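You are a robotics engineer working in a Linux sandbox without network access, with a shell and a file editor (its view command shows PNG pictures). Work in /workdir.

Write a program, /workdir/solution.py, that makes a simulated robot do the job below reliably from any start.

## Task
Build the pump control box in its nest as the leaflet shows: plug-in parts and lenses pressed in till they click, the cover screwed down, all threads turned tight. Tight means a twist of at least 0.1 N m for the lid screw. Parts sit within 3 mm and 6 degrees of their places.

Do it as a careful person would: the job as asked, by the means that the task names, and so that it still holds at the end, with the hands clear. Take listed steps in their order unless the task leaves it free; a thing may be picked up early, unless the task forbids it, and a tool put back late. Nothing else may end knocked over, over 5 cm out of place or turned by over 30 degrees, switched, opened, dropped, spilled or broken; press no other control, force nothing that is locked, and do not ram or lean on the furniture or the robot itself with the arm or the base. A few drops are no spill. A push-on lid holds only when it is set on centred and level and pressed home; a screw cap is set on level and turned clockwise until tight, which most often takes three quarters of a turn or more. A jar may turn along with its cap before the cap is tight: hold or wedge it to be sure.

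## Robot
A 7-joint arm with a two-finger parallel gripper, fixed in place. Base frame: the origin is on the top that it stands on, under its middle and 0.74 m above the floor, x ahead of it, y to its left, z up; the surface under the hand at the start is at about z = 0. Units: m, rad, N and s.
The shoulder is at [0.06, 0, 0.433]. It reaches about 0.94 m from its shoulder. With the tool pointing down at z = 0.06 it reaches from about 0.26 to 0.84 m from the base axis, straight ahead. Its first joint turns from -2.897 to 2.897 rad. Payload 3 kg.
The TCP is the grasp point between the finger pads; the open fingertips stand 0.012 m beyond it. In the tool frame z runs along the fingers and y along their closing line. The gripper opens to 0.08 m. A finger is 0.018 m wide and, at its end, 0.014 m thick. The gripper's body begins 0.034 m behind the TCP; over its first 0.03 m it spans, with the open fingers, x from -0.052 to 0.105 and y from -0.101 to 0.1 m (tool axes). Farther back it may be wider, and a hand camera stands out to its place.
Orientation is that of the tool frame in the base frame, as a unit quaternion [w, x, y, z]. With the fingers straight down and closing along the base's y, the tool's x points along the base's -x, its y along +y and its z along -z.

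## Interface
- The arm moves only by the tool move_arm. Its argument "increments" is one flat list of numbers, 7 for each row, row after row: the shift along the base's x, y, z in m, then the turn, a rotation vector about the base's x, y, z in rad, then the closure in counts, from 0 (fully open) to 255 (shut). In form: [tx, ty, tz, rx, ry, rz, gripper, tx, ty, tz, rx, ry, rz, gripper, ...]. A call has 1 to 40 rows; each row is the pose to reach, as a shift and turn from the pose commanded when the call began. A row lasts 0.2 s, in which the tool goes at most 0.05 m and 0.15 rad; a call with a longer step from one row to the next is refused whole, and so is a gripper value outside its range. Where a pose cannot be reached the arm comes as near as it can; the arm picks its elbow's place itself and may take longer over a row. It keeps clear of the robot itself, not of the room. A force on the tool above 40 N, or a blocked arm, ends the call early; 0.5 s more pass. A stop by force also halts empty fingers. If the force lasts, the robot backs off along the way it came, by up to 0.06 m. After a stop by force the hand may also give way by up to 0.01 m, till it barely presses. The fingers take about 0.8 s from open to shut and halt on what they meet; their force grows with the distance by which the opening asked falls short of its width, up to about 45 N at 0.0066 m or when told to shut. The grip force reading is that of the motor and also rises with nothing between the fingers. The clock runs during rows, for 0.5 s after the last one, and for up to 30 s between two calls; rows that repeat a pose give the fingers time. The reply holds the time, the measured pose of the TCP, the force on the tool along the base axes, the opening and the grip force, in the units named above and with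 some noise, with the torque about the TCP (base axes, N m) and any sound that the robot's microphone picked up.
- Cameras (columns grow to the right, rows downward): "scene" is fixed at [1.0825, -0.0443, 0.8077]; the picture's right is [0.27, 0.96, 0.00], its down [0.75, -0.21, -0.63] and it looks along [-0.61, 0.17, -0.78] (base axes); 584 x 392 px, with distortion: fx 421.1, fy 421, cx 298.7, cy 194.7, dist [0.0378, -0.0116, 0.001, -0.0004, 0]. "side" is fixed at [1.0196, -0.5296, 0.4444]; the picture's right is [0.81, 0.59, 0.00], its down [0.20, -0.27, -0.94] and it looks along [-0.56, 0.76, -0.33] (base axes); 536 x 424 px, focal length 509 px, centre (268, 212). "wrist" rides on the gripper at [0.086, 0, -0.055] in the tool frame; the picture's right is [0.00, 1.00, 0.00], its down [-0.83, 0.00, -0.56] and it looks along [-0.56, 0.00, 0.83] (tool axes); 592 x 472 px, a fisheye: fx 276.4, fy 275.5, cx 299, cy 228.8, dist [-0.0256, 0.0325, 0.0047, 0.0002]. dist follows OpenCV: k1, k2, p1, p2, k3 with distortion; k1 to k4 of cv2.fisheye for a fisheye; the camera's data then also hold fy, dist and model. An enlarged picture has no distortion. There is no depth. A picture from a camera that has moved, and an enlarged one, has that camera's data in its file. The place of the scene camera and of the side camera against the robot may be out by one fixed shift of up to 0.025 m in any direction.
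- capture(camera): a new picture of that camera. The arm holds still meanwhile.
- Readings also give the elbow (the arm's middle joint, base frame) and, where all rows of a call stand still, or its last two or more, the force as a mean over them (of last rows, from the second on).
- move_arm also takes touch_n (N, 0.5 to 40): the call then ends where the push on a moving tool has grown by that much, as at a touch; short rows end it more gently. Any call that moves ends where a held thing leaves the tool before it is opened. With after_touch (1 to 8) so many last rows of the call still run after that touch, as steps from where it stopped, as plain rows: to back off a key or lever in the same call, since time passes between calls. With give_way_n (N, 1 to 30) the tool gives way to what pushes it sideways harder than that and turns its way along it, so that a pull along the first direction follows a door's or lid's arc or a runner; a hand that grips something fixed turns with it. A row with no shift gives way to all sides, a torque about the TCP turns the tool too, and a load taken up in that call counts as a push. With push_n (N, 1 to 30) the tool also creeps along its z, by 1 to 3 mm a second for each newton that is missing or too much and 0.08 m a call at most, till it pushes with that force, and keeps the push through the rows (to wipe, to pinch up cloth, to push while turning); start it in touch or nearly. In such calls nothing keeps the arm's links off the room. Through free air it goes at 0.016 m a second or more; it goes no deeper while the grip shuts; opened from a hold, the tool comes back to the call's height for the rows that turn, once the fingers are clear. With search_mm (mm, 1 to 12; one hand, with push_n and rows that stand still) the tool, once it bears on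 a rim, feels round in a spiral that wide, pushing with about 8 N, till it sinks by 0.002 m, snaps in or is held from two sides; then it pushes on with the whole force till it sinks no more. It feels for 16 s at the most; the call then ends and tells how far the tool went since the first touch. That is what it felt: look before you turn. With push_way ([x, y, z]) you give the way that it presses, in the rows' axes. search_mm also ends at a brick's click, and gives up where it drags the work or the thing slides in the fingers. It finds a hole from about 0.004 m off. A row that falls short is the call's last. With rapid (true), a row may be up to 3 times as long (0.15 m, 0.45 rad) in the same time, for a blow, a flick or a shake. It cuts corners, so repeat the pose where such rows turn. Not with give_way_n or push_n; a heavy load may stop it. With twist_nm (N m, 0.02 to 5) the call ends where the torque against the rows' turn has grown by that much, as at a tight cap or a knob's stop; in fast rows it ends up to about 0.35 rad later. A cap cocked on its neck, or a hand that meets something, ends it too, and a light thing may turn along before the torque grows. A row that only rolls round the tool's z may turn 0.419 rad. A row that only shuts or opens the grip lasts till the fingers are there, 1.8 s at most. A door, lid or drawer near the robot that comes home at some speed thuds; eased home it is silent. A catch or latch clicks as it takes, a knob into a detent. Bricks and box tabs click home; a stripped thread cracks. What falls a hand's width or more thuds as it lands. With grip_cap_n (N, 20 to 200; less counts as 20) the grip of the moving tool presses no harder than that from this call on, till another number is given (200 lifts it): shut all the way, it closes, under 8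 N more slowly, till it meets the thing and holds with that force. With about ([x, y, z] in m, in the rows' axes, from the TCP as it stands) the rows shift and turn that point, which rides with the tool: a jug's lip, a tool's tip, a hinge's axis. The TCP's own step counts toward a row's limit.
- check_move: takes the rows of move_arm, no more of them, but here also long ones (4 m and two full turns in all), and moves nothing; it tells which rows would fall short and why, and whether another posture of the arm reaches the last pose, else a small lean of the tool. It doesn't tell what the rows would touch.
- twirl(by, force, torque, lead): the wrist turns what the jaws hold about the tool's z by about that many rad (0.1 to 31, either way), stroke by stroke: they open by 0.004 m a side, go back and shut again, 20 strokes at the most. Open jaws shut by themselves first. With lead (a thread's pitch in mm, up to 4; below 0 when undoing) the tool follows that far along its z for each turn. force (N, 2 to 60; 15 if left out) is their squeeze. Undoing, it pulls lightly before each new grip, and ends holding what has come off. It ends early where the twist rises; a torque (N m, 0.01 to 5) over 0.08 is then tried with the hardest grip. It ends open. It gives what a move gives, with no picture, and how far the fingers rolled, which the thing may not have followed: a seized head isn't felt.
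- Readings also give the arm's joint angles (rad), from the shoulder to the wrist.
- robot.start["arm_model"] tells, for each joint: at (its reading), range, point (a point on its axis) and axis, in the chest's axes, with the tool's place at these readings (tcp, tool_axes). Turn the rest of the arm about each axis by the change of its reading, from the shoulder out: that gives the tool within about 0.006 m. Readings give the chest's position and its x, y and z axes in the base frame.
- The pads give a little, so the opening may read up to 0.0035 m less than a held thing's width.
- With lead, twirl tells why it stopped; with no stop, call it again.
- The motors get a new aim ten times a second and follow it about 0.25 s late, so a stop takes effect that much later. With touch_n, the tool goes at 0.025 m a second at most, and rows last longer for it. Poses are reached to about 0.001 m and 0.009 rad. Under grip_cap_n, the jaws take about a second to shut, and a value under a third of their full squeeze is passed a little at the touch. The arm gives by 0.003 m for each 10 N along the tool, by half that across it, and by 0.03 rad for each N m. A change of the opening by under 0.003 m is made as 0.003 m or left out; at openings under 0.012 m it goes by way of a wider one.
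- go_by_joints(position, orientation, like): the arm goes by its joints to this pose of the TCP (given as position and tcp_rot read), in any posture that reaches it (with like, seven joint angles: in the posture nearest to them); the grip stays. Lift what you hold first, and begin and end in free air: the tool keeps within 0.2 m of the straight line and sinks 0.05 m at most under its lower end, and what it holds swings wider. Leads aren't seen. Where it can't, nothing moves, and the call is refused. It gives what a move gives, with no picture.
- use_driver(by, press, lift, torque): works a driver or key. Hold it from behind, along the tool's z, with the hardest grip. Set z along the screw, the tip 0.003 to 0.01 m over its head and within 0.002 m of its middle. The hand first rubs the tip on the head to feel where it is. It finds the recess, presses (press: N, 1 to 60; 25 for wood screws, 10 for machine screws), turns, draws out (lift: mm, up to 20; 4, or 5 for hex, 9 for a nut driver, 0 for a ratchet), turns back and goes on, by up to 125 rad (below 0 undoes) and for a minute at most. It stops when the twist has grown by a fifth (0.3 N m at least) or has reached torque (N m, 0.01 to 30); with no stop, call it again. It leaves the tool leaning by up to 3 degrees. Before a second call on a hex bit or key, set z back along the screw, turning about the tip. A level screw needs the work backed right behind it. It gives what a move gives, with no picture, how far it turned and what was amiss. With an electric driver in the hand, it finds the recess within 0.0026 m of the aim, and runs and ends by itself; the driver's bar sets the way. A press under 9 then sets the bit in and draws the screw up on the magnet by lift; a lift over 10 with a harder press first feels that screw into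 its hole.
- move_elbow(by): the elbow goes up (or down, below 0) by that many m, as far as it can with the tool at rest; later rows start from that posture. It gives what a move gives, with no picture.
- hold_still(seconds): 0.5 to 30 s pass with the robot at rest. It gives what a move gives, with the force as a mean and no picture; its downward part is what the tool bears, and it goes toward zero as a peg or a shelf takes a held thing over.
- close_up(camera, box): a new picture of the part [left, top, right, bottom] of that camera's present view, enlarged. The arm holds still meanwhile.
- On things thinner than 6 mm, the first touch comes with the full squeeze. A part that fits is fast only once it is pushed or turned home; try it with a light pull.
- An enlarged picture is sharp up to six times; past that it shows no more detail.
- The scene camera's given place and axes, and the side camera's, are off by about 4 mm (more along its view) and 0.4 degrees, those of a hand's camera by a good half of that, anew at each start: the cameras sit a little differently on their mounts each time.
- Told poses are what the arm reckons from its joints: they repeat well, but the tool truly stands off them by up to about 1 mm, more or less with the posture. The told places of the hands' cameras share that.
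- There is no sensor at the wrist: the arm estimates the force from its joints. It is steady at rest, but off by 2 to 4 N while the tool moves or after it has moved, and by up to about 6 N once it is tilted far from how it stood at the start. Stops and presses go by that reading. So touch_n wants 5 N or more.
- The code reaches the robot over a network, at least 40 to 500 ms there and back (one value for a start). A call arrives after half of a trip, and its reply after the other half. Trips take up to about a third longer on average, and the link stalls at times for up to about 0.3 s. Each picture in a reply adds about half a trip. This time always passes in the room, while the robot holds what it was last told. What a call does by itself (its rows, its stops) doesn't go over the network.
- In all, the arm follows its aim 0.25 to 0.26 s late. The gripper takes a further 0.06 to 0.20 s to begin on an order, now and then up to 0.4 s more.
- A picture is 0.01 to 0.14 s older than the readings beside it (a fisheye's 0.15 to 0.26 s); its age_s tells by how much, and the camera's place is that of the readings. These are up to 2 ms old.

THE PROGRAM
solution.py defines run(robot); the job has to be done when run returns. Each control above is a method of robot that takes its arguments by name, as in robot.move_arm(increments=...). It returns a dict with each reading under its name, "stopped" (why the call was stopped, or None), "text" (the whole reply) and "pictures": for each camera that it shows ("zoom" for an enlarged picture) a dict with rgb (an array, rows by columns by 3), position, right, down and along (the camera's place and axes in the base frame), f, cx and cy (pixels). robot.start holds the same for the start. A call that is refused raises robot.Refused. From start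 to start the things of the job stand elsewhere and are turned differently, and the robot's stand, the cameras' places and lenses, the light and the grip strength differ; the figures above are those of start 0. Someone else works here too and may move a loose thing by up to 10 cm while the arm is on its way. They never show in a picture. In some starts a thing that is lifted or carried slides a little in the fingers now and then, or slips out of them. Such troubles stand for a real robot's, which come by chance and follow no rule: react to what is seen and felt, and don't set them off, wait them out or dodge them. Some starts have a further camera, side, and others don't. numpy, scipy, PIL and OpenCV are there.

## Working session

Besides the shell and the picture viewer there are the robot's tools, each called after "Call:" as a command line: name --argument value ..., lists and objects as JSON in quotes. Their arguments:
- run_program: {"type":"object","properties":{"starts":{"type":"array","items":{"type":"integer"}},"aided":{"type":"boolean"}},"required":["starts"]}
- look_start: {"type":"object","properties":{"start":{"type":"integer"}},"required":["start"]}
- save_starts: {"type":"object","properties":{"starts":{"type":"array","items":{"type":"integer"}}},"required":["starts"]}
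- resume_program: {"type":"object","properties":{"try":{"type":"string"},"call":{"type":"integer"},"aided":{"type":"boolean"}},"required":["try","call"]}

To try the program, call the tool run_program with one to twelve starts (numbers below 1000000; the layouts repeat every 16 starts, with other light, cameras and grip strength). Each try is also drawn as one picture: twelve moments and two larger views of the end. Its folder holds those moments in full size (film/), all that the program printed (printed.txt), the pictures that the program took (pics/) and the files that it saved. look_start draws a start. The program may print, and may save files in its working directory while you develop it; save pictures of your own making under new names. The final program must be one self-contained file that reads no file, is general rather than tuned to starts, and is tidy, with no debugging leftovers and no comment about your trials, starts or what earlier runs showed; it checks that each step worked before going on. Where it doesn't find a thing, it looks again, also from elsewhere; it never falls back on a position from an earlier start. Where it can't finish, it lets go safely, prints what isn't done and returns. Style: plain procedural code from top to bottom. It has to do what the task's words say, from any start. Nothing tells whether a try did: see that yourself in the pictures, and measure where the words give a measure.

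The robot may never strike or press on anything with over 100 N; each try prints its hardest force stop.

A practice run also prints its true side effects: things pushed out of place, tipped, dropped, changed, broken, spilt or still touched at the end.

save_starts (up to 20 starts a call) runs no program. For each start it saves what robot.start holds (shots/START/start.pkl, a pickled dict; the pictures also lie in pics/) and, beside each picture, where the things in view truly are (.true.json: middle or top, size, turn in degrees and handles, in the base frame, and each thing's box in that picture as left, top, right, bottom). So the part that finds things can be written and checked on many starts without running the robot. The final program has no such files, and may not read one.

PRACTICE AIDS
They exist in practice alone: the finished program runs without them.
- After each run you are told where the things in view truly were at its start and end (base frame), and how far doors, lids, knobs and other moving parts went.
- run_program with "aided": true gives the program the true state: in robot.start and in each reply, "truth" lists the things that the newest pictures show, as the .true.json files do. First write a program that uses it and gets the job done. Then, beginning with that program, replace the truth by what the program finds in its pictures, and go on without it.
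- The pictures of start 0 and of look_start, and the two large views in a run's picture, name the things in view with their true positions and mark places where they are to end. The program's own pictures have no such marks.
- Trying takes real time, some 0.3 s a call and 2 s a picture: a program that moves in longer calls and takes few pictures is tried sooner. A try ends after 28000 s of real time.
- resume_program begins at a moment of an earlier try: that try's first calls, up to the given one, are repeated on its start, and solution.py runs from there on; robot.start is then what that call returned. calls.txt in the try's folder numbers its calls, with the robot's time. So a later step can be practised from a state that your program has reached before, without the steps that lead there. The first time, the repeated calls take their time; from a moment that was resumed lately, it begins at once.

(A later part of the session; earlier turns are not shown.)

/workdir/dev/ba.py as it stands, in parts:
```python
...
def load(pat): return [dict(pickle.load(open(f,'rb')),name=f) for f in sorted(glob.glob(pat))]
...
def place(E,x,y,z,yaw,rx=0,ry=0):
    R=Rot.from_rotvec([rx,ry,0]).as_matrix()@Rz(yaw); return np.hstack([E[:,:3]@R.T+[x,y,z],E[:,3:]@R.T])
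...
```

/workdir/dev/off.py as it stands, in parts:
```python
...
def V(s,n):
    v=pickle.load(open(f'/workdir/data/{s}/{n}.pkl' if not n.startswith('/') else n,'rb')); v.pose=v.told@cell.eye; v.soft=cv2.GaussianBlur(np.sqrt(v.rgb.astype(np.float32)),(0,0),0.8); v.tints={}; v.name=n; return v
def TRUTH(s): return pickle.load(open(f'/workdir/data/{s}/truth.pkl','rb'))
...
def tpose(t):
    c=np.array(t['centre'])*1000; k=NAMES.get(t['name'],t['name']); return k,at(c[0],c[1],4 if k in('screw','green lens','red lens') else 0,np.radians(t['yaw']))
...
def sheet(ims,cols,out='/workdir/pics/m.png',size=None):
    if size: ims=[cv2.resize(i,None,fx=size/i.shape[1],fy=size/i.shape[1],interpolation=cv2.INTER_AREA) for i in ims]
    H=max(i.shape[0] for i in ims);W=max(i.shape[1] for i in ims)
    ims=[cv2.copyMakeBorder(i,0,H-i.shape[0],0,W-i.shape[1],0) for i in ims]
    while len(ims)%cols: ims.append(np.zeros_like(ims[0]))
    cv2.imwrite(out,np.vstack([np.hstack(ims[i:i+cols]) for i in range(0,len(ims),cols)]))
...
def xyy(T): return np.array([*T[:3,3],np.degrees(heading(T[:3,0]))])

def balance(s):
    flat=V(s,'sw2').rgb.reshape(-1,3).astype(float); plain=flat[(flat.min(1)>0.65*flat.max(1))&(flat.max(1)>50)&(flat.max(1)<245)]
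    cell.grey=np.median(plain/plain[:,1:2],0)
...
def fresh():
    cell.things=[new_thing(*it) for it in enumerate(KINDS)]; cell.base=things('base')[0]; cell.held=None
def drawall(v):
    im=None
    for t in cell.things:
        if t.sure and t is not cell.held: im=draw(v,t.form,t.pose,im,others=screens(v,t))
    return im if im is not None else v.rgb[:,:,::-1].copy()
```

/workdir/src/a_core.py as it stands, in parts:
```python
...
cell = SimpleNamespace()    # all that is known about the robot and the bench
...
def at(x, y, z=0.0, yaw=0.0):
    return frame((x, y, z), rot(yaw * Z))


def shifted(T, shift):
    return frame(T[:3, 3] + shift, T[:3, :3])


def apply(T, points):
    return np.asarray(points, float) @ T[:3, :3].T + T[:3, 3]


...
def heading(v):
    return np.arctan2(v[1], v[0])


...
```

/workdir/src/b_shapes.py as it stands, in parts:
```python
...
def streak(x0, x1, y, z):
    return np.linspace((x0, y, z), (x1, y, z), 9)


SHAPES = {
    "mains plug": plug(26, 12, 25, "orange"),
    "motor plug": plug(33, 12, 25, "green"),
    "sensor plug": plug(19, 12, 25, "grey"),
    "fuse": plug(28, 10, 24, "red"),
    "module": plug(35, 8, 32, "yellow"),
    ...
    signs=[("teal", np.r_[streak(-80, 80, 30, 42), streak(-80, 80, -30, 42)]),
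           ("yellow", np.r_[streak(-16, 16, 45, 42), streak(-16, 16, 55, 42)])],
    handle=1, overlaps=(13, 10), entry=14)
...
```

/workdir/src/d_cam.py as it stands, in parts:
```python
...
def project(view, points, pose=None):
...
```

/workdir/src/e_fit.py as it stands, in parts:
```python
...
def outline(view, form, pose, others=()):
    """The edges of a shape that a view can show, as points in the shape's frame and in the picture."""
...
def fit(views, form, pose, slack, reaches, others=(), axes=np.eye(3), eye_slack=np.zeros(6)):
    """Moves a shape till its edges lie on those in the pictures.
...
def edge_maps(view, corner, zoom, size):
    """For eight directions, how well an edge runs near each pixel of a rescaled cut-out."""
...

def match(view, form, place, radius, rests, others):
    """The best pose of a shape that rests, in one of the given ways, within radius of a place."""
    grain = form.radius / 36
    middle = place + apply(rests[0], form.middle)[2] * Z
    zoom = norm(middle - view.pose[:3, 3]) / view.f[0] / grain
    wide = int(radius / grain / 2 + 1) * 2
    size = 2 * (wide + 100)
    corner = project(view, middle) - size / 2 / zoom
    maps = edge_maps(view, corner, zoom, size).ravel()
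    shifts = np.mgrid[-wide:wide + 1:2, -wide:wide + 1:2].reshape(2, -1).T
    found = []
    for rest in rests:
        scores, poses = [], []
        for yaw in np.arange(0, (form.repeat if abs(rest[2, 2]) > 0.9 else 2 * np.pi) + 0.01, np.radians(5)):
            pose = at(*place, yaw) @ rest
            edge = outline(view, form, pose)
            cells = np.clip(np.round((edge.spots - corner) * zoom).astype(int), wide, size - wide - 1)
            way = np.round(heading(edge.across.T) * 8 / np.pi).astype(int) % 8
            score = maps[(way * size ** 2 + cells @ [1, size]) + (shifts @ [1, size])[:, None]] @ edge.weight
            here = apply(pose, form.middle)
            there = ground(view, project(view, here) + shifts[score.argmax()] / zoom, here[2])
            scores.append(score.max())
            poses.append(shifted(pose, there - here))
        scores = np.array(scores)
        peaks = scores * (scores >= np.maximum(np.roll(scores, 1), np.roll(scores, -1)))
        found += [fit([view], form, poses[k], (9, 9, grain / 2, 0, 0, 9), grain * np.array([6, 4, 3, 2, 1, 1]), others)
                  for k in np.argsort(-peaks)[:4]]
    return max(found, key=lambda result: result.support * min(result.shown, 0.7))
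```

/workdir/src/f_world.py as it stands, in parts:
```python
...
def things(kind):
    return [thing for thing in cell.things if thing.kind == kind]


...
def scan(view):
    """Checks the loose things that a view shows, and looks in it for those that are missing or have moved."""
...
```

View /workdir/pics/m.png

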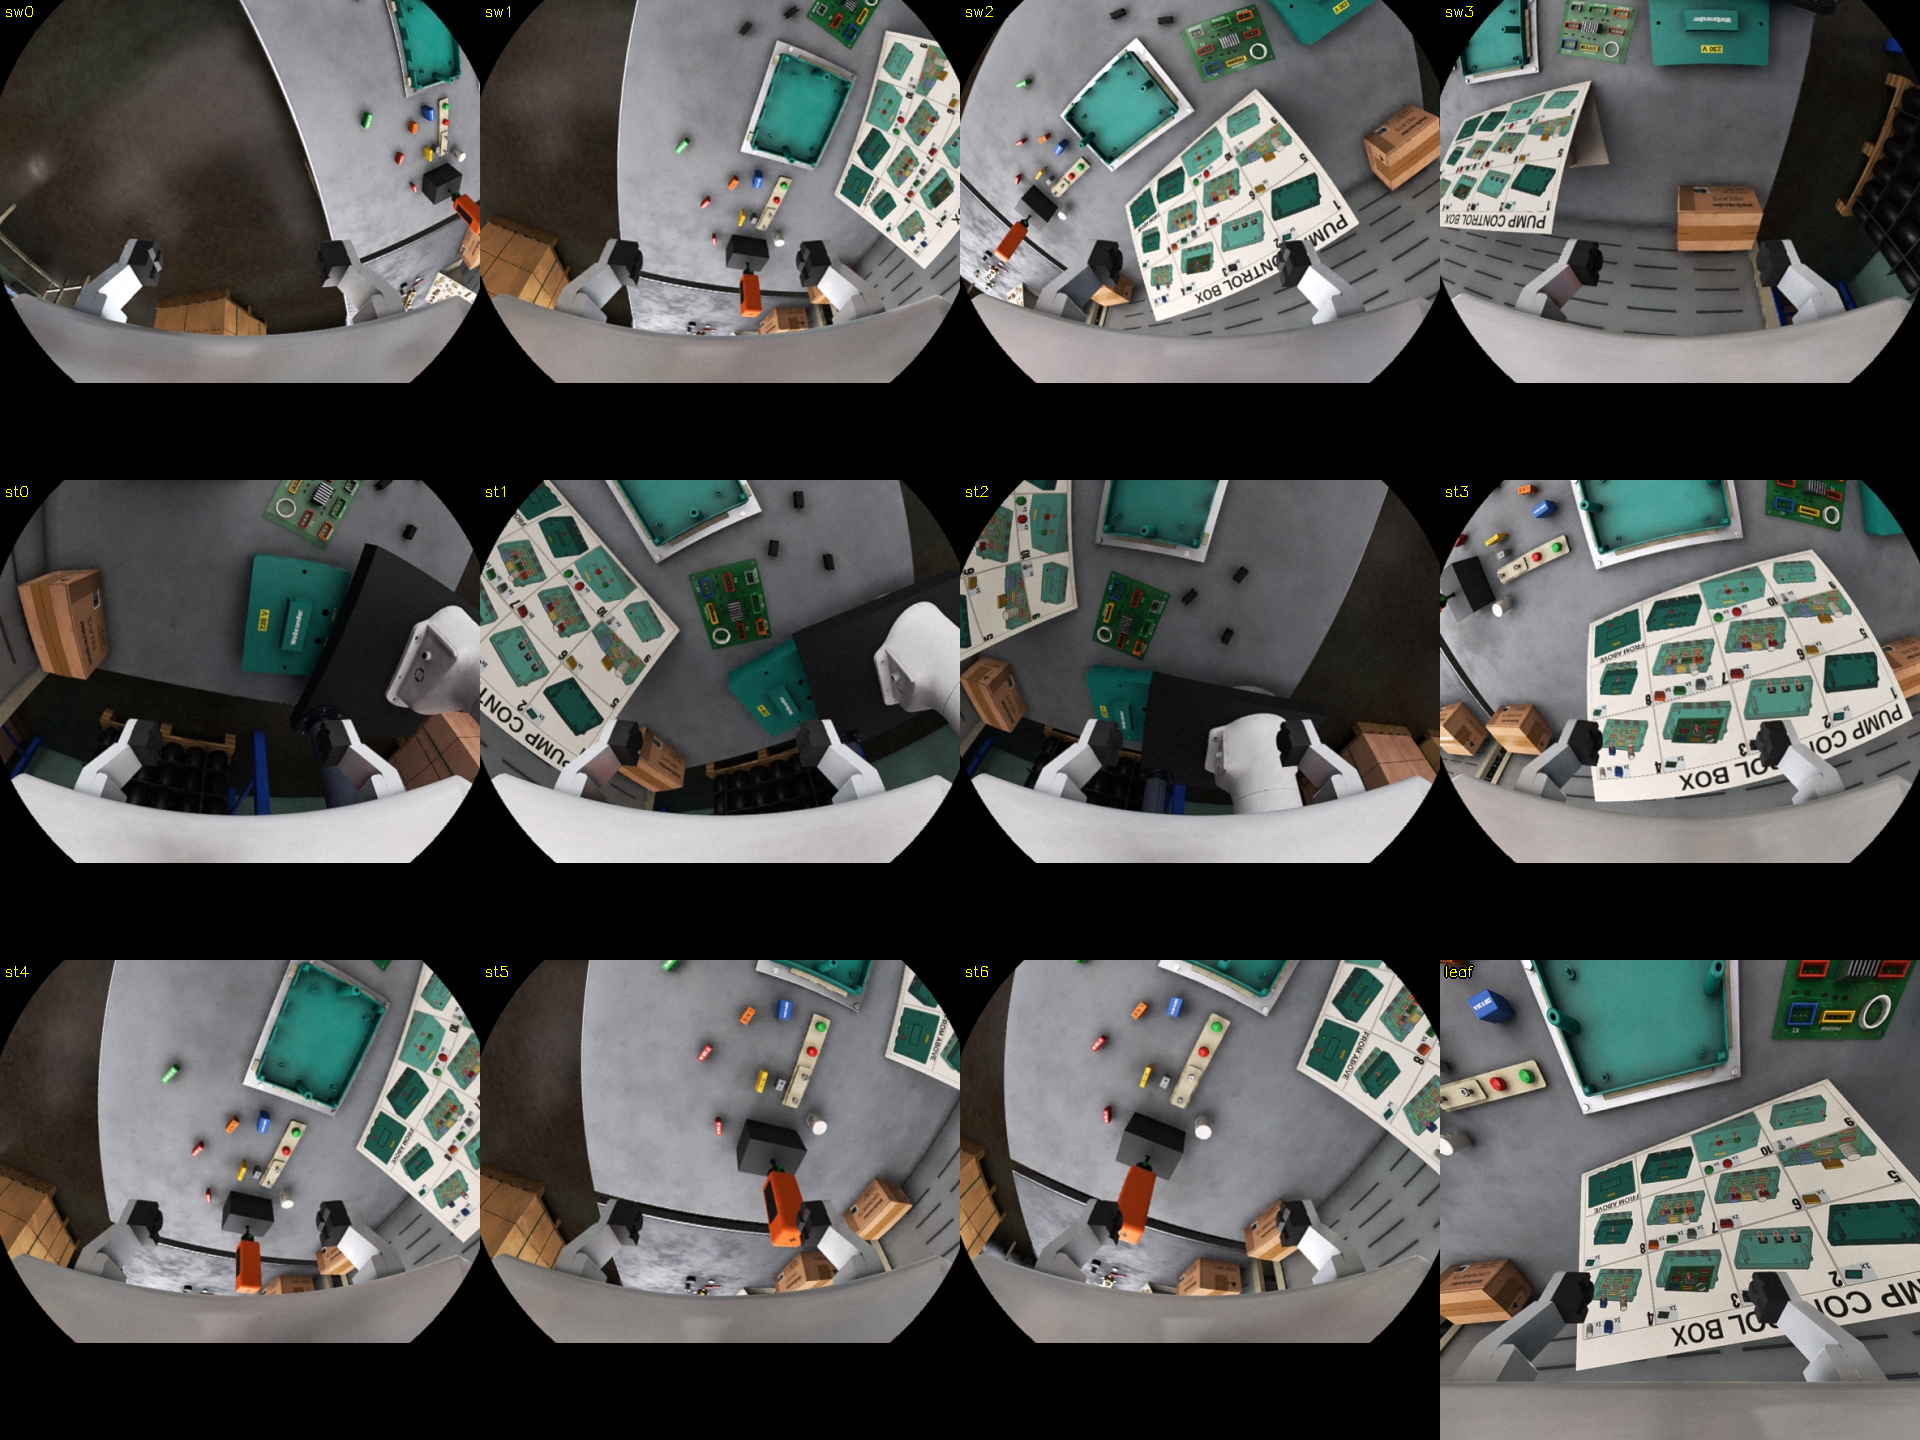

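```bash
cd /workdir; python3 - <<'E'
import re
p='src/e_fit.py'; s=open(p).read()
i=s.index('def match(')
s=s[:i]+'''def match(view, form, place, radius, rests, others):
    """The best pose of a shape that rests, in one of the given ways, within radius of a place."""
    grain = form.radius / 36
    middle = place + apply(rests[0], form.middle)[2] * Z
    zoom = norm(middle - view.pose[:3, 3]) / view.f[0] / grain
    size = 2 * (int(1.5 * radius / grain) + 80)
    corner = project(view, middle) - size / 2 / zoom
    maps = edge_maps(view, corner, zoom, size)
    steps = np.arange(-radius, radius + grain, 2 * grain)
    shifts = np.array([(x, y, 0) for x in steps for y in steps if np.hypot(x, y) < radius + 2 * grain])
    found = []
    for rest in rests:
        scores, poses = [], []
        for yaw in np.arange(0, (form.repeat if abs(rest[2, 2]) > 0.9 else 2 * np.pi) + 0.01, np.radians(5)):
            pose = at(*place, yaw) @ rest
            edge = outline(view, form, pose, others[-1:])
            some = slice(None, None, 1 + len(edge.points) // 90)
            spots = project(view, apply(pose, edge.points[some]) + shifts[:, None])
            cells = np.clip((spots - corner) * zoom + 0.5, 0, size - 1).astype(int)
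            way = np.round(heading(edge.across[some].T) * 8 / np.pi).astype(int) % 8
            score = maps[way, cells[..., 1], cells[..., 0]] @ edge.weight[some] * some.step
            scores.append(score.max())
            poses.append(shifted(pose, shifts[score.argmax()]))
        scores = np.array(scores)
        peaks = scores * (scores >= np.maximum(np.roll(scores, 1), np.roll(scores, -1)))
        found += [fit([view], form, poses[k], (9, 9, min(grain / 2, 1), 0, 0, 9), grain * np.array([6, 4, 3, 2, 1, 1]), others)
                  for k in np.argsort(-peaks)[:4]]
    return max(found, key=lambda result: result.support * min(result.shown, 0.7))
'''
open(p,'w').write(s)
p='src/b_shapes.py'; s=open(p).read()
s=s.replace('''           ("yellow", np.r_[streak(-16, 16, 45, 42), streak(-16, 16, 55, 42)])],''','''           ("teal", np.r_[streak(-16, 16, -45, 42), streak(-16, 16, -55, 42)]),
           ("yellow", np.r_[streak(-16, 16, 45, 42), streak(-16, 16, 55, 42)])],''')
open(p,'w').write(s)
E
cat > dev/t7.py <<'E'
exec(open('/workdir/dev/off.py').read())
EY=pickle.load(open('/workdir/dev/eyes.pkl','rb')); ims=[]
_m=match
def match(v,f,*a):
    r=_m(v,f,*a); LOG.append('%s:%s %.2f/%.2f'%(v.name,[k for k in SHAPES if SHAPES[k] is f][0][:3],r.support,r.shown)); return r
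for s in range(16):
    B,T=TRUTH(s); cell.eye=EY[s][0]; balance(s); fresh(); t0=time.time(); LOG=[]
    cell.base.pose,cell.base.sure=EY[s][1],True
    for n in ['st3','st1','st0','st4','st6']: v=V(s,n); scan(v)
    o=''
    for t in cell.things[:6]:
        if t.kind=='base': continue
        if not t.sure: o+=f' {t.kind} NONE'; continue
        P=B
        for q in T:
            if tpose(q)[0]==t.kind: P=tpose(q)[1]
        o+=f' {t.kind[:3]} {xyy(inv(P)@t.pose)[[0,1,3]].round().astype(int)}'
    print(s,o,'%.1f'%(time.time()-t0))
    if 'NONE' in o or s==0: print('    ',' '.join(LOG))
    ims.append(drawall(V(s,'st3')))
sheet(ims,4,size=460)
E
python3 dev/t7.py
```

```text
0  cover NONE leaflet NONE boa [1 1 0] dri [ 416   19 -180] str [183  35   0] 12.7
     st3:cov 0.04/1.00 st3:cov 0.06/1.00 st3:lea 0.52/0.81 st3:lea 0.52/0.81 st3:boa 0.73/1.00 st3:dri 0.24/1.00 st3:dri 0.27/1.00 st3:str 0.03/1.00 st3:str 0.03/1.00 st3:str 0.04/1.00 st3:str 0.04/1.00 st3:str 0.03/1.00 st3:str 0.04/1.00 st3:str 0.03/1.00 st3:str 0.04/1.00 st3:str 0.03/1.00 st3:str 0.09/1.00 st3:str 0.04/1.00 st3:str 0.04/1.00 st3:str 0.05/1.00 st3:str 0.08/1.00 st3:str 0.04/1.00 st3:str 0.03/1.00 st3:str 0.05/1.00 st3:str 0.05/1.00 st1:cov 0.07/0.79 st1:cov 0.11/0.67 st1:cov 0.24/0.95 st1:cov 0.23/0.95 st1:lea 0.31/0.74 st1:lea 0.38/0.81 st1:lea 0.37/0.66 st1:lea 0.40/0.78 st1:dri 0.36/0.87 st1:dri 0.36/0.87 st1:dri 0.61/1.00 st1:dri 0.56/1.00 st1:str 0.16/1.00 st1:str 0.16/1.00 st1:str 0.06/0.96 st1:str 0.04/0.94 st1:str 0.04/1.00 st1:str 0.04/1.00 st1:str 0.16/1.00 st1:str 0.09/1.00 st1:str 0.07/1.00 st1:str 0.12/1.00 st1:str 0.05/1.00 st1:str 0.05/1.00 st0:cov 0.36/1.00 st0:cov 0.36/1.00 st0:lea 0.34/1.00 st0:lea 0.40/1.00 st0:dri 0.37/0.79 st0:dri 0.34/0.80 st0:str 0.02/1.00 st0:str 0.02/1.00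 st4:cov 0.08/1.00 st4:cov 0.05/1.00 st4:lea 0.27/0.80 st4:lea 0.36/0.45 st4:dri 0.52/1.00 st4:dri 0.51/1.00 st4:dri 0.26/1.00 st4:dri 0.28/1.00 st4:dri 0.32/1.00 st4:dri 0.32/1.00 st4:dri 0.72/1.00 st4:str 0.11/1.00 st4:str 0.13/1.00 st4:str 0.03/1.00 st4:str 0.03/1.00 st4:str 0.05/1.00 st4:str 0.04/1.00 st4:str 0.05/1.00 st4:str 0.04/1.00 st4:str 0.08/1.00 st4:str 0.13/1.00 st4:str 0.06/1.00 st4:str 0.09/1.00 st4:str 0.04/1.00 st4:str 0.04/1.00 st4:str 0.09/1.00 st4:str 0.09/1.00 st6:cov 0.10/1.00 st6:cov 0.10/1.00 st6:lea 0.25/0.94 st6:lea 0.28/1.00 st6:str 0.04/1.00 st6:str 0.04/1.00 st6:str 0.62/1.00 st6:str 0.62/1.00 st6:str 0.04/1.00 st6:str 0.03/1.00 st6:str 0.04/1.00 st6:str 0.03/1.00
1  cover NONE leaflet NONE boa [-1 -1  0] dri [422  16 179] str [182  34   0] 10.0
     st3:cov 0.04/1.00 st3:cov 0.04/1.00 st3:lea 0.32/0.80 st3:lea 0.33/0.80 st3:boa 0.66/0.72 st3:boa 0.66/0.72 st3:dri 0.74/0.77 st3:dri 0.29/1.00 st3:dri 0.28/1.00 st3:dri 0.29/1.00 st3:dri 0.30/1.00 st3:str 0.08/0.57 st3:str 0.09/0.62 st3:str 0.04/1.00 st3:str 0.04/1.00 st3:str 0.04/1.00 st3:str 0.04/1.00 st3:str 0.04/1.00 st3:str 0.04/1.00 st3:str 0.09/1.00 st3:str 0.09/1.00 st3:str 0.04/1.00 st3:str 0.09/1.00 st1:cov 0.04/0.91 st1:cov 0.05/0.91 st1:cov 0.23/1.00 st1:cov 0.23/1.00 st1:lea 0.23/0.86 st1:lea 0.37/0.60 st1:lea 0.38/0.67 st1:lea 0.48/0.79 st1:str 0.04/1.00 st1:str 0.04/1.00 st1:str 0.05/1.00 st1:str 0.05/1.00 st0:cov 0.26/1.00 st0:cov 0.26/1.00 st0:lea 0.36/0.76 st0:lea 0.35/0.78 st0:str 0.03/1.00 st0:str 0.03/1.00 st4:cov 0.08/1.00 st4:cov 0.05/1.00 st4:lea 0.45/0.66 st4:lea 0.27/0.71 st4:str 0.03/0.76 st4:str 0.05/1.00 st4:str 0.11/1.00 st4:str 0.10/1.00 st4:str 0.05/1.00 st4:str 0.05/1.00 st4:str 0.05/1.00 st4:str 0.05/1.00 st4:str 0.18/1.00 st4:str 0.18/1.00 st4:str 0.04/1.00 st4:str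 0.04/1.00 st6:cov 0.07/1.00 st6:cov 0.07/1.00 st6:lea 0.25/0.78 st6:lea 0.20/0.84 st6:str 0.03/1.00 st6:str 0.03/1.00 st6:str 0.03/1.00 st6:str 0.03/0.83 st6:str 0.59/1.00 st6:str 0.59/1.00 st6:str 0.10/1.00 st6:str 0.05/0.72 st6:str 0.04/1.00 st6:str 0.04/1.00
2  cover NONE leaflet NONE boa [1 0 0] dri [ 409   20 -180] str [184  36   0] 13.1
     st3:cov 0.51/0.54 st3:cov 0.51/0.54 st3:cov 0.14/1.00 st3:cov 0.15/1.00 st3:lea 0.41/0.82 st3:lea 0.42/0.82 st3:boa 0.83/0.48 st3:str 0.06/0.60 st3:str 0.06/1.00 st3:str 0.07/1.00 st3:str 0.08/0.76 st3:str 0.08/1.00 st3:str 0.09/1.00 st3:str 0.18/0.84 st3:str 0.19/0.84 st3:str 0.03/1.00 st3:str 0.04/1.00 st3:str 0.04/1.00 st3:str 0.05/1.00 st3:str 0.04/1.00 st3:str 0.04/1.00 st3:str 0.04/1.00 st3:str 0.04/1.00 st3:str 0.04/1.00 st3:str 0.10/1.00 st3:str 0.10/1.00 st3:str 0.12/1.00 st3:str 0.04/1.00 st3:str 0.04/1.00 st1:cov 0.07/0.99 st1:cov 0.04/1.00 st1:cov 0.24/1.00 st1:cov 0.24/1.00 st1:lea 0.26/0.92 st1:lea 0.30/0.98 st1:lea 0.26/0.85 st1:lea 0.28/0.88 st1:boa 0.74/1.00 st1:dri 0.40/0.65 st1:dri 0.40/0.65 st1:dri 0.44/1.00 st1:dri 0.44/1.00 st1:str 0.16/0.96 st1:str 0.16/0.96 st1:str 0.05/0.78 st1:str 0.05/0.78 st1:str 0.04/1.00 st1:str 0.04/1.00 st0:cov 0.28/1.00 st0:cov 0.28/1.00 st0:lea 0.27/0.85 st0:lea 0.17/0.92 st0:dri 0.19/0.69 st0:dri 0.22/0.68 st0:str 0.03/1.00 st0:str 0.02/1.00 st4:cov 0.12/1.00 st4:cov 0.11/1.00 st4:lea 0.30/0.79 st4:lea 0.34/0.80 st4:dri 0.72/1.00 st4:str 0.10/1.00 st4:str 0.21/1.00 st4:str 0.05/1.00 st4:str 0.04/1.00 st4:str 0.04/1.00 st4:str 0.04/1.00 st4:str 0.03/1.00 st4:str 0.07/1.00 st4:str 0.05/1.00 st4:str 0.05/1.00 st4:str 0.05/1.00 st4:str 0.13/1.00 st4:str 0.07/1.00 st4:str 0.07/1.00 st4:str 0.04/1.00 st4:str 0.04/1.00 st6:cov 0.11/0.99 st6:cov 0.10/0.99 st6:lea 0.24/0.90 st6:lea 0.23/0.90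 st6:str 0.14/0.96 st6:str 0.15/0.96 st6:str 0.06/1.00 st6:str 0.09/1.00 st6:str 0.02/1.00 st6:str 0.02/1.00 st6:str 0.65/1.00 st6:str 0.65/1.00 st6:str 0.12/0.77 st6:str 0.11/1.00 st6:str 0.03/1.00 st6:str 0.03/1.00 st6:str 0.03/0.70 st6:str 0.04/1.00 st6:str 0.03/1.00 st6:str 0.03/1.00
3  cover NONE leaflet NONE board NONE dri [ 407   19 -180] str [181  35   0] 8.5
     st3:cov 0.03/1.00 st3:cov 0.21/1.00 st3:lea 0.37/0.85 st3:lea 0.37/0.85 st3:boa 0.86/0.52 st3:dri 0.28/1.00 st3:dri 0.27/1.00 st3:dri 0.36/1.00 st3:dri 0.29/1.00 st3:dri 0.26/1.00 st3:dri 0.26/1.00 st3:dri 0.20/1.00 st3:dri 0.21/1.00 st3:dri 0.37/1.00 st3:dri 0.29/1.00 st3:dri 0.26/1.00 st3:dri 0.28/1.00 st3:str 0.11/0.37 st3:str 0.81/1.00 st3:str 0.11/1.00 st3:str 0.10/1.00 st3:str 0.04/1.00 st3:str 0.04/1.00 st3:str 0.04/1.00 st3:str 0.04/1.00 st3:str 0.14/1.00 st3:str 0.15/1.00 st3:str 0.07/1.00 st3:str 0.07/1.00 st3:str 0.10/1.00 st3:str 0.12/1.00 st1:cov 0.11/1.00 st1:cov 0.07/0.91 st1:cov 0.25/1.00 st1:cov 0.25/1.00 st1:lea 0.48/0.50 st1:lea 0.23/0.64 st1:dri 0.37/1.00 st1:dri 0.37/1.00 st1:dri 0.24/1.00 st1:dri 0.24/1.00 st1:dri 0.53/0.96 st1:dri 0.54/0.93 st0:cov 0.26/1.00 st0:cov 0.26/1.00 st0:lea 0.44/0.57 st0:lea 0.37/0.57 st0:dri 0.43/0.83 st0:dri 0.43/0.83 st0:dri 0.47/0.67 st0:dri 0.47/0.67 st0:dri 0.14/0.93 st0:dri 0.18/0.65 st4:cov 0.12/0.83 st4:cov 0.06/0.89 st4:lea 0.47/0.39 st4:lea 0.53/0.37 st4:dri 0.38/1.00 st4:dri 0.43/1.00 st4:dri 0.29/1.00 st4:dri 0.29/1.00 st4:dri 0.72/1.00 st6:cov 0.10/0.59 st6:cov 0.17/0.63 st6:lea 0.32/0.37 st6:lea 0.29/0.48
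4  cover NONE leaflet NONE boa [0 0 0] dri [ 406   18 -180] str [183  35   0] 12.3
     st3:cov 0.21/1.00 st3:cov 0.13/1.00 st3:lea 0.39/0.80 st3:lea 0.41/0.80 st3:boa 0.85/0.63 st3:dri 0.17/1.00 st3:dri 0.17/1.00 st3:dri 0.31/1.00 st3:dri 0.26/1.00 st3:dri 0.33/1.00 st3:dri 0.32/1.00 st3:dri 0.40/1.00 st3:dri 0.40/1.00 st3:str 0.06/1.00 st3:str 0.09/1.00 st3:str 0.04/1.00 st3:str 0.04/1.00 st3:str 0.03/1.00 st3:str 0.04/1.00 st3:str 0.04/1.00 st3:str 0.04/1.00 st3:str 0.07/1.00 st3:str 0.12/1.00 st3:str 0.05/1.00 st3:str 0.13/1.00 st3:str 0.13/1.00 st3:str 0.13/1.00 st3:str 0.05/1.00 st3:str 0.03/1.00 st1:cov 0.11/0.81 st1:cov 0.11/0.81 st1:cov 0.25/0.97 st1:cov 0.25/0.97 st1:lea 0.32/0.58 st1:lea 0.52/0.33 st1:lea 0.36/0.86 st1:lea 0.37/0.86 st1:dri 0.42/1.00 st1:dri 0.45/1.00 st1:str 0.35/0.49 st1:str 0.43/0.76 st1:str 0.06/0.91 st1:str 0.06/0.91 st1:str 0.11/1.00 st1:str 0.11/1.00 st1:str 0.05/1.00 st1:str 0.04/1.00 st1:str 0.11/1.00 st1:str 0.03/1.00 st0:cov 0.23/1.00 st0:cov 0.23/1.00 st0:lea 0.22/1.00 st0:lea 0.35/1.00 st0:dri 0.38/0.99 st0:dri 0.39/0.99 st0:str 0.02/1.00 st0:str 0.03/1.00 st4:cov 0.08/1.00 st4:cov 0.05/1.00 st4:lea 0.33/0.79 st4:lea 0.32/0.82 st4:dri 0.59/1.00 st4:dri 0.46/1.00 st4:dri 0.31/1.00 st4:dri 0.32/1.00 st4:dri 0.46/1.00 st4:dri 0.44/1.00 st4:dri 0.71/1.00 st4:str 0.05/1.00 st4:str 0.15/1.00 st4:str 0.03/1.00 st4:str 0.07/0.83 st4:str 0.04/1.00 st4:str 0.12/1.00 st4:str 0.05/1.00 st4:str 0.05/1.00 st4:str 0.04/1.00 st4:str 0.04/1.00 st6:cov 0.11/1.00 st6:cov 0.11/1.00 st6:lea 0.23/0.95 st6:lea 0.17/1.00 st6:str 0.04/1.00 st6:str 0.05/1.00 st6:str 0.25/1.00 st6:str 0.12/1.00 st6:str 0.64/1.00 st6:str 0.65/1.00 st6:str 0.03/1.00 st6:str 0.04/1.00 st6:str 0.03/1.00 st6:str 0.03/1.00
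5  cover NONE leaflet NONE boa [1 0 0] dri [ 409   21 -180] str [178  36   0] 6.2
     st3:cov 0.69/0.33 st3:cov 0.69/0.33 st3:cov 0.21/1.00 st3:cov 0.17/1.00 st3:lea 0.40/0.50 st3:lea 0.47/0.46 st3:lea 0.41/0.68 st3:lea 0.51/0.70 st3:boa 0.75/1.00 st3:dri 0.19/1.00 st3:dri 0.20/1.00 st3:str 0.76/1.00 st3:str 0.14/1.00 st3:str 0.14/1.00 st3:str 0.13/1.00 st3:str 0.14/1.00 st3:str 0.05/1.00 st3:str 0.04/1.00 st1:cov 0.09/0.95 st1:cov 0.05/1.00 st1:cov 0.24/1.00 st1:cov 0.24/1.00 st1:lea 0.26/0.76 st1:lea 0.32/0.80 st1:lea 0.41/0.74 st1:lea 0.36/0.80 st1:dri 0.55/1.00 st1:dri 0.55/1.00 st0:cov 0.21/1.00 st0:cov 0.21/1.00 st0:lea 0.40/0.77 st0:lea 0.47/0.75 st0:dri 0.28/0.66 st0:dri 0.31/0.69 st4:cov 0.11/1.00 st4:cov 0.04/1.00 st4:lea 0.42/0.55 st4:lea 0.35/0.58 st4:dri 0.30/1.00 st4:dri 0.34/1.00 st4:dri 0.71/1.00 st6:cov 0.14/0.96 st6:cov 0.18/0.96 st6:lea 0.36/0.42 st6:lea 0.36/0.42
6  cover NONE leaflet NONE board NONE dri [ 409   17 -180] str [183  34   0] 11.7
     st3:cov 0.93/0.27 st3:cov 0.09/1.00 st3:cov 0.09/1.00 st3:lea 0.34/0.85 st3:lea 0.31/0.75 st3:boa 0.80/0.48 st3:dri 0.32/0.69 st3:dri 0.32/0.69 st3:str 0.09/0.83 st3:str 0.08/0.69 st3:str 0.07/1.00 st3:str 0.07/1.00 st3:str 0.14/1.00 st3:str 0.14/1.00 st3:str 0.04/1.00 st3:str 0.04/1.00 st3:str 0.04/1.00 st3:str 0.11/1.00 st3:str 0.13/1.00 st3:str 0.13/1.00 st3:str 0.10/1.00 st3:str 0.10/1.00 st3:str 0.04/1.00 st3:str 0.04/1.00 st1:cov 0.08/0.69 st1:cov 0.08/0.75 st1:cov 0.23/1.00 st1:cov 0.23/1.00 st1:lea 0.19/0.64 st1:lea 0.22/0.61 st1:lea 0.38/0.68 st1:lea 0.32/0.78 st1:boa 0.74/1.00 st1:dri 0.16/1.00 st1:dri 0.16/1.00 st1:dri 0.52/0.75 st1:dri 0.52/0.75 st1:str 0.10/0.89 st1:str 0.08/0.89 st1:str 0.04/1.00 st1:str 0.03/1.00 st0:cov 0.24/1.00 st0:cov 0.24/1.00 st0:lea 0.32/0.74 st0:lea 0.33/0.82 st0:dri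 0.30/0.57 st0:dri 0.30/0.58 st0:str 0.03/0.67 st0:str 0.08/0.72 st0:str 0.03/1.00 st0:str 0.03/1.00 st4:cov 0.11/1.00 st4:cov 0.06/1.00 st4:lea 0.30/0.80 st4:lea 0.42/0.69 st4:dri 0.71/1.00 st4:str 0.04/0.87 st4:str 0.03/0.79 st4:str 0.05/1.00 st4:str 0.04/0.92 st4:str 0.04/1.00 st4:str 0.04/1.00 st4:str 0.04/1.00 st4:str 0.05/1.00 st4:str 0.04/1.00 st4:str 0.04/1.00 st4:str 0.10/1.00 st4:str 0.17/1.00 st6:cov 0.12/1.00 st6:cov 0.10/1.00 st6:lea 0.23/0.96 st6:lea 0.20/0.71 st6:str 0.06/0.90 st6:str 0.06/0.86 st6:str 0.63/1.00 st6:str 0.63/1.00 st6:str 0.04/1.00 st6:str 0.04/0.82 st6:str 0.03/1.00 st6:str 0.03/1.00 st6:str 0.09/1.00 st6:str 0.10/1.00 st6:str 0.12/1.00 st6:str 0.12/1.00 st6:str 0.04/1.00 st6:str 0.07/1.00 st6:str 0.08/1.00 st6:str 0.09/0.95
7  cover NONE leaflet NONE boa [-2 -2  0] dri [ 413   18 -179] str [181  36  -1] 12.8
     st3:cov 0.79/0.23 st3:cov 0.06/1.00 st3:cov 0.06/1.00 st3:lea 0.47/0.80 st3:lea 0.32/0.81 st3:boa 0.83/0.63 st3:dri 0.28/0.66 st3:dri 0.20/0.66 st3:dri 0.38/1.00 st3:dri 0.23/1.00 st3:dri 0.22/1.00 st3:dri 0.22/1.00 st3:str 0.04/1.00 st3:str 0.11/0.32 st3:str 0.37/0.25 st3:str 0.19/0.72 st3:str 0.04/1.00 st3:str 0.04/1.00 st3:str 0.04/1.00 st3:str 0.06/1.00 st3:str 0.04/1.00 st3:str 0.05/1.00 st3:str 0.14/1.00 st3:str 0.14/1.00 st3:str 0.11/1.00 st3:str 0.12/1.00 st3:str 0.04/1.00 st3:str 0.05/1.00 st1:cov 0.03/0.88 st1:cov 0.11/0.74 st1:cov 0.27/1.00 st1:cov 0.27/1.00 st1:lea 0.45/0.42 st1:lea 0.32/0.43 st1:lea 0.34/0.84 st1:lea 0.40/0.71 st1:dri 0.26/1.00 st1:dri 0.26/1.00 st1:dri 0.44/0.83 st1:dri 0.43/0.82 st1:str 0.15/1.00 st1:str 0.15/1.00 st1:str 0.04/0.94 st1:str 0.04/0.94 st1:str 0.09/1.00 st1:str 0.13/1.00 st1:str 0.04/1.00 st1:str 0.03/1.00 st0:cov 0.34/1.00 st0:cov 0.35/1.00 st0:lea 0.38/0.60 st0:lea 0.38/0.86 st0:str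 0.03/1.00 st0:str 0.02/1.00 st4:cov 0.07/1.00 st4:cov 0.06/1.00 st4:lea 0.49/0.45 st4:lea 0.45/0.45 st4:dri 0.50/1.00 st4:dri 0.50/1.00 st4:dri 0.33/1.00 st4:dri 0.27/1.00 st4:dri 0.74/1.00 st4:dri 0.27/1.00 st4:dri 0.26/1.00 st4:str 0.11/1.00 st4:str 0.09/1.00 st4:str 0.05/1.00 st4:str 0.05/1.00 st4:str 0.05/1.00 st4:str 0.04/1.00 st4:str 0.10/1.00 st4:str 0.10/1.00 st4:str 0.62/1.00 st4:str 0.19/1.00 st4:str 0.04/1.00 st4:str 0.04/1.00 st4:str 0.09/1.00 st4:str 0.11/1.00 st6:cov 0.08/1.00 st6:cov 0.08/1.00 st6:lea 0.28/0.63 st6:lea 0.11/0.73 st6:str 0.11/1.00 st6:str 0.16/1.00 st6:str 0.09/1.00 st6:str 0.09/1.00 st6:str 0.68/1.00 st6:str 0.68/1.00 st6:str 0.13/1.00 st6:str 0.12/1.00 st6:str 0.04/1.00 st6:str 0.04/1.00 st6:str 0.04/1.00 st6:str 0.04/1.00 st6:str 0.04/1.00 st6:str 0.04/1.00
8  cov [1 1 0] leaflet NONE boa [-1  0 -1] dri [420  13 179] str [178  34  -1] 6.0
     st3:cov 0.85/0.30 st3:cov 0.16/1.00 st3:cov 0.08/1.00 st3:lea 0.33/0.22 st3:lea 0.40/0.24 st3:lea 0.51/0.71 st3:lea 0.48/0.79 st3:boa 0.79/0.62 st3:dri 0.64/0.77 st3:dri 0.80/0.75 st3:dri 0.33/1.00 st3:dri 0.33/1.00 st3:dri 0.20/1.00 st3:dri 0.20/1.00 st3:dri 0.24/1.00 st3:dri 0.23/1.00 st3:str 0.09/0.46 st3:str 0.74/1.00 st3:str 0.07/1.00 st3:str 0.09/1.00 st3:str 0.04/1.00 st3:str 0.04/1.00 st3:str 0.04/1.00 st3:str 0.04/1.00 st3:str 0.04/1.00 st3:str 0.04/1.00 st3:str 0.17/1.00 st3:str 0.17/1.00 st3:str 0.09/1.00 st3:str 0.17/1.00 st3:str 0.04/1.00 st3:str 0.04/1.00 st1:cov 0.27/0.51 st1:cov 0.20/0.52 st1:cov 0.23/1.00 st1:cov 0.23/1.00 st1:lea 0.15/0.55 st1:lea 0.17/0.60 st1:lea 0.44/0.81 st1:lea 0.34/0.83 st0:cov 0.77/1.00 st4:lea 0.21/0.72 st4:lea 0.23/0.92 st6:lea 0.23/0.92 st6:lea 0.33/0.61
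9  cov [ 1 -1  0] leaflet NONE board NONE dri [-706   59    0] str [179  35   0] 5.0
     st3:cov 0.10/1.00 st3:cov 0.15/1.00 st3:lea 0.50/0.85 st3:lea 0.47/0.85 st3:boa 0.84/0.54 st3:str 0.09/0.80 st3:str 0.79/1.00 st3:str 0.04/1.00 st3:str 0.04/1.00 st3:str 0.04/1.00 st3:str 0.04/1.00 st3:str 0.04/1.00 st3:str 0.04/1.00 st3:str 0.14/1.00 st3:str 0.14/1.00 st3:str 0.05/1.00 st3:str 0.05/1.00 st3:str 0.12/1.00 st3:str 0.12/1.00 st1:cov 0.08/1.00 st1:cov 0.08/1.00 st1:cov 0.23/0.80 st1:cov 0.23/0.80 st1:lea 0.29/0.78 st1:lea 0.23/0.73 st1:dri 0.35/0.79 st1:dri 0.36/0.79 st1:dri 0.53/0.72 st1:dri 0.67/0.63 st0:cov 0.61/0.86 st0:cov 0.60/0.86 st4:lea 0.24/0.86 st4:lea 0.32/0.91 st6:lea 0.24/0.79 st6:lea 0.25/0.89
10  cover NONE leaflet NONE board NONE dri [ 417   20 -179] str [183  36   0] 9.6
     st3:cov 0.09/1.00 st3:cov 0.03/1.00 st3:lea 0.39/0.62 st3:lea 0.39/0.62 st3:boa 0.75/0.52 st3:str 0.03/1.00 st3:str 0.03/0.64 st3:str 0.09/1.00 st3:str 0.04/1.00 st3:str 0.12/1.00 st3:str 0.13/1.00 st3:str 0.05/1.00 st3:str 0.05/1.00 st1:cov 0.06/1.00 st1:cov 0.02/1.00 st1:cov 0.24/1.00 st1:cov 0.24/1.00 st1:lea 0.23/0.88 st1:lea 0.31/0.99 st1:lea 0.43/0.65 st1:lea 0.40/0.68 st1:dri 0.15/1.00 st1:dri 0.17/1.00 st1:dri 0.56/1.00 st1:dri 0.55/1.00 st1:str 0.12/0.85 st1:str 0.14/0.79 st1:str 0.04/1.00 st1:str 0.04/1.00 st0:cov 0.28/1.00 st0:cov 0.28/1.00 st0:lea 0.37/0.93 st0:lea 0.38/1.00 st0:dri 0.35/0.88 st0:dri 0.35/0.88 st0:str 0.07/0.85 st0:str 0.10/0.79 st0:str 0.04/1.00 st0:str 0.04/1.00 st4:cov 0.11/1.00 st4:cov 0.07/0.99 st4:lea 0.40/0.52 st4:lea 0.38/0.52 st4:dri 0.29/1.00 st4:dri 0.23/1.00 st4:dri 0.73/1.00 st4:str 0.08/0.55 st4:str 0.10/0.32 st4:str 0.05/1.00 st4:str 0.08/1.00 st4:str 0.12/1.00 st4:str 0.11/1.00 st4:str 0.08/1.00 st4:str 0.08/1.00 st4:str 0.11/0.45 st4:str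 0.09/0.72 st4:str 0.04/1.00 st4:str 0.04/1.00 st6:cov 0.10/0.96 st6:cov 0.10/0.96 st6:lea 0.24/0.84 st6:lea 0.36/0.58 st6:str 0.11/1.00 st6:str 0.21/1.00 st6:str 0.68/1.00 st6:str 0.68/1.00 st6:str 0.04/1.00 st6:str 0.04/0.91 st6:str 0.13/0.77 st6:str 0.13/0.77 st6:str 0.04/1.00 st6:str 0.04/1.00
11  cover NONE leaflet NONE boa [-1  0  0] dri [407  20 180] str [178  36   0] 6.6
     st3:cov 0.94/0.27 st3:cov 0.16/1.00 st3:cov 0.14/1.00 st3:lea 0.58/0.65 st3:lea 0.54/0.65 st3:boa 0.81/0.64 st3:dri 0.16/1.00 st3:dri 0.18/1.00 st3:str 0.29/1.00 st3:str 0.32/1.00 st3:str 0.09/0.53 st3:str 0.80/1.00 st3:str 0.05/1.00 st3:str 0.09/1.00 st3:str 0.15/1.00 st3:str 0.15/1.00 st3:str 0.04/1.00 st3:str 0.04/1.00 st1:cov 0.08/0.97 st1:cov 0.06/0.92 st1:cov 0.25/1.00 st1:cov 0.25/1.00 st1:lea 0.32/0.35 st1:lea 0.31/0.35 st1:lea 0.42/0.66 st1:lea 0.45/0.66 st1:dri 0.34/1.00 st1:dri 0.34/1.00 st1:dri 0.49/0.81 st1:dri 0.49/0.82 st0:cov 0.36/1.00 st0:cov 0.36/1.00 st0:lea 0.42/0.86 st0:lea 0.41/0.84 st0:dri 0.23/0.87 st0:dri 0.26/0.87 st4:cov 0.12/1.00 st4:cov 0.09/1.00 st4:lea 0.40/0.42 st4:lea 0.39/0.42 st4:dri 0.25/1.00 st4:dri 0.27/1.00 st4:dri 0.71/1.00 st6:cov 0.12/1.00 st6:cov 0.12/1.00 st6:lea 0.49/0.49 st6:lea 0.49/0.49
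12  cover NONE leaflet NONE board NONE dri [-687   82  179] str [184  36   0] 11.2
     st3:cov 0.08/1.00 st3:cov 0.07/1.00 st3:lea 0.40/0.83 st3:lea 0.32/0.82 st3:boa 0.76/0.55 st3:str 0.09/0.47 st3:str 0.06/1.00 st3:str 0.12/1.00 st3:str 0.12/1.00 st3:str 0.04/1.00 st3:str 0.04/1.00 st3:str 0.03/1.00 st3:str 0.03/1.00 st3:str 0.12/1.00 st3:str 0.12/1.00 st3:str 0.11/1.00 st3:str 0.12/1.00 st3:str 0.04/1.00 st3:str 0.04/1.00 st1:cov 0.08/0.82 st1:cov 0.08/0.83 st1:cov 0.23/1.00 st1:cov 0.23/1.00 st1:lea 0.45/0.45 st1:lea 0.29/0.41 st1:lea 0.35/0.73 st1:lea 0.40/0.80 st1:dri 0.32/0.69 st1:dri 0.33/0.70 st1:dri 0.30/0.85 st1:dri 0.33/0.71 st1:dri 0.55/1.00 st1:dri 0.64/1.00 st1:str 0.13/0.80 st1:str 0.13/0.89 st1:str 0.04/1.00 st1:str 0.04/1.00 st1:str 0.11/1.00 st1:str 0.11/1.00 st1:str 0.04/1.00 st1:str 0.06/1.00 st0:cov 0.53/1.00 st0:cov 0.52/1.00 st0:lea 0.55/0.63 st0:lea 0.54/0.75 st0:str 0.02/1.00 st0:str 0.02/1.00 st0:str 0.04/1.00 st0:str 0.04/1.00 st4:cov 0.10/1.00 st4:cov 0.10/1.00 st4:lea 0.32/0.80 st4:lea 0.26/0.90 st4:str 0.07/0.51 st4:str 0.07/0.52 st4:str 0.11/1.00 st4:str 0.11/1.00 st4:str 0.02/1.00 st4:str 0.03/1.00 st4:str 0.04/1.00 st4:str 0.04/1.00 st4:str 0.04/1.00 st4:str 0.13/1.00 st4:str 0.08/1.00 st4:str 0.08/1.00 st4:str 0.04/1.00 st4:str 0.04/1.00 st6:cov 0.14/0.97 st6:cov 0.12/0.96 st6:lea 0.21/0.92 st6:lea 0.24/0.57 st6:str 0.05/0.78 st6:str 0.27/0.61 st6:str 0.38/0.58 st6:str 0.44/0.70 st6:str 0.11/1.00 st6:str 0.11/1.00 st6:str 0.63/1.00 st6:str 0.62/1.00 st6:str 0.34/0.49 st6:str 0.15/0.83 st6:str 0.03/1.00 st6:str 0.03/1.00 st6:str 0.03/1.00 st6:str 0.03/1.00 st6:str 0.11/1.00 st6:str 0.11/1.00
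13  cover NONE leaflet NONE board NONE dri [ 411   19 -180] str [177  33   0] 6.8
     st3:cov 0.16/1.00 st3:cov 0.15/1.00 st3:lea 0.41/0.86 st3:lea 0.39/0.78 st3:boa 0.70/0.66 st3:str 0.09/0.52 st3:str 0.76/1.00 st3:str 0.04/1.00 st3:str 0.04/1.00 st3:str 0.04/1.00 st3:str 0.04/1.00 st3:str 0.12/1.00 st3:str 0.14/1.00 st3:str 0.03/1.00 st3:str 0.04/1.00 st3:str 0.14/1.00 st3:str 0.13/1.00 st1:cov 0.09/1.00 st1:cov 0.09/1.00 st1:cov 0.22/0.89 st1:cov 0.22/0.89 st1:lea 0.26/0.51 st1:lea 0.37/0.44 st1:lea 0.34/0.67 st1:lea 0.46/0.64 st1:dri 0.33/0.73 st1:dri 0.40/0.77 st1:dri 0.46/0.86 st1:dri 0.44/0.86 st0:cov 0.20/0.98 st0:cov 0.20/0.98 st0:lea 0.50/0.69 st0:lea 0.38/0.68 st0:dri 0.48/0.60 st0:dri 0.46/0.44 st0:dri 0.52/0.75 st0:dri 0.52/0.75 st4:cov 0.11/0.98 st4:cov 0.10/0.98 st4:lea 0.31/0.62 st4:lea 0.46/0.41 st4:boa 0.32/0.25 st4:boa 0.32/0.23 st4:dri 0.30/1.00 st4:dri 0.29/1.00 st4:dri 0.74/1.00 st6:cov 0.09/0.80 st6:cov 0.12/0.69 st6:lea 0.23/0.51 st6:lea 0.22/0.66
14  cover NONE leaflet NONE boa [2 2 1] dri [ 412   17 -178] str [178  34   0] 8.0
     st3:cov 0.06/1.00 st3:cov 0.07/1.00 st3:lea 0.45/0.85 st3:lea 0.47/0.85 st3:boa 0.81/0.53 st3:dri 0.28/0.60 st3:dri 0.44/0.59 st3:dri 0.25/1.00 st3:dri 0.21/1.00 st3:dri 0.27/1.00 st3:dri 0.27/1.00 st3:str 0.08/0.86 st3:str 0.77/1.00 st3:str 0.04/1.00 st3:str 0.04/1.00 st3:str 0.03/1.00 st3:str 0.04/1.00 st3:str 0.12/1.00 st3:str 0.12/1.00 st3:str 0.12/1.00 st3:str 0.10/1.00 st3:str 0.03/1.00 st3:str 0.03/1.00 st3:str 0.06/1.00 st3:str 0.05/1.00 st1:cov 0.14/0.91 st1:cov 0.09/0.98 st1:cov 0.23/0.95 st1:cov 0.23/0.95 st1:lea 0.20/0.86 st1:lea 0.30/0.87 st1:lea 0.36/0.91 st1:lea 0.42/0.90 st1:dri 0.25/1.00 st1:dri 0.26/1.00 st1:dri 0.46/1.00 st1:dri 0.46/1.00 st0:cov 0.46/0.99 st0:cov 0.46/0.99 st0:lea 0.39/0.63 st0:lea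 0.42/0.62 st0:dri 0.42/0.41 st0:dri 0.33/0.40 st0:dri 0.19/1.00 st0:dri 0.15/1.00 st0:dri 0.49/0.60 st0:dri 0.50/0.61 st4:cov 0.10/0.95 st4:cov 0.04/0.85 st4:lea 0.33/0.86 st4:lea 0.30/0.77 st4:dri 0.48/1.00 st4:dri 0.38/1.00 st4:dri 0.25/0.81 st4:dri 0.26/0.77 st4:dri 0.30/1.00 st4:dri 0.30/1.00 st4:dri 0.74/1.00 st6:cov 0.12/0.91 st6:cov 0.12/0.91 st6:lea 0.17/0.49 st6:lea 0.23/0.55
15  cover NONE leaflet NONE board NONE dri [419  16 178] str [183  37  -1] 12.1
     st3:cov 0.11/1.00 st3:cov 0.12/1.00 st3:lea 0.44/0.87 st3:lea 0.30/0.87 st3:boa 0.84/0.50 st3:dri 0.34/0.56 st3:dri 0.34/0.56 st3:dri 0.78/0.78 st3:dri 0.27/1.00 st3:dri 0.42/1.00 st3:dri 0.21/1.00 st3:dri 0.24/1.00 st3:dri 0.23/1.00 st3:dri 0.25/1.00 st3:str 0.10/1.00 st3:str 0.11/1.00 st3:str 0.03/1.00 st3:str 0.03/1.00 st3:str 0.04/1.00 st3:str 0.04/1.00 st3:str 0.03/1.00 st3:str 0.03/1.00 st3:str 0.04/1.00 st3:str 0.09/1.00 st3:str 0.12/1.00 st3:str 0.13/1.00 st3:str 0.03/1.00 st3:str 0.10/1.00 st3:str 0.04/1.00 st3:str 0.04/1.00 st1:cov 0.09/1.00 st1:cov 0.09/1.00 st1:cov 0.20/0.96 st1:cov 0.20/0.96 st1:lea 0.42/0.47 st1:lea 0.49/0.48 st1:boa 0.81/1.00 st1:str 0.16/1.00 st1:str 0.16/1.00 st1:str 0.04/1.00 st1:str 0.09/1.00 st1:str 0.04/1.00 st1:str 0.04/1.00 st1:str 0.12/1.00 st1:str 0.15/1.00 st1:str 0.07/1.00 st1:str 0.08/1.00 st1:str 0.04/1.00 st1:str 0.04/1.00 st0:cov 0.22/1.00 st0:cov 0.22/1.00 st0:lea 0.22/0.61 st0:lea 0.29/0.71 st0:str 0.09/0.86 st0:str 0.10/0.84 st0:str 0.05/0.58 st0:str 0.05/0.58 st0:str 0.03/1.00 st0:str 0.02/1.00 st4:cov 0.06/1.00 st4:cov 0.06/1.00 st4:lea 0.30/0.79 st4:lea 0.24/0.49 st4:str 0.05/1.00 st4:str 0.05/1.00 st4:str 0.06/0.86 st4:str 0.06/0.86 st4:str 0.05/1.00 st4:str 0.05/1.00 st4:str 0.08/1.00 st4:str 0.05/1.00 st4:str 0.10/1.00 st4:str 0.09/1.00 st4:str 0.05/1.00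 st4:str 0.04/1.00 st4:str 0.04/1.00 st4:str 0.04/1.00 st6:cov 0.09/0.96 st6:cov 0.09/1.00 st6:lea 0.22/0.93 st6:lea 0.17/0.48 st6:str 0.25/0.44 st6:str 0.25/0.44 st6:str 0.04/1.00 st6:str 0.04/1.00 st6:str 0.67/1.00 st6:str 0.67/1.00 st6:str 0.03/1.00 st6:str 0.04/1.00 st6:str 0.04/0.96 st6:str 0.12/1.00
```

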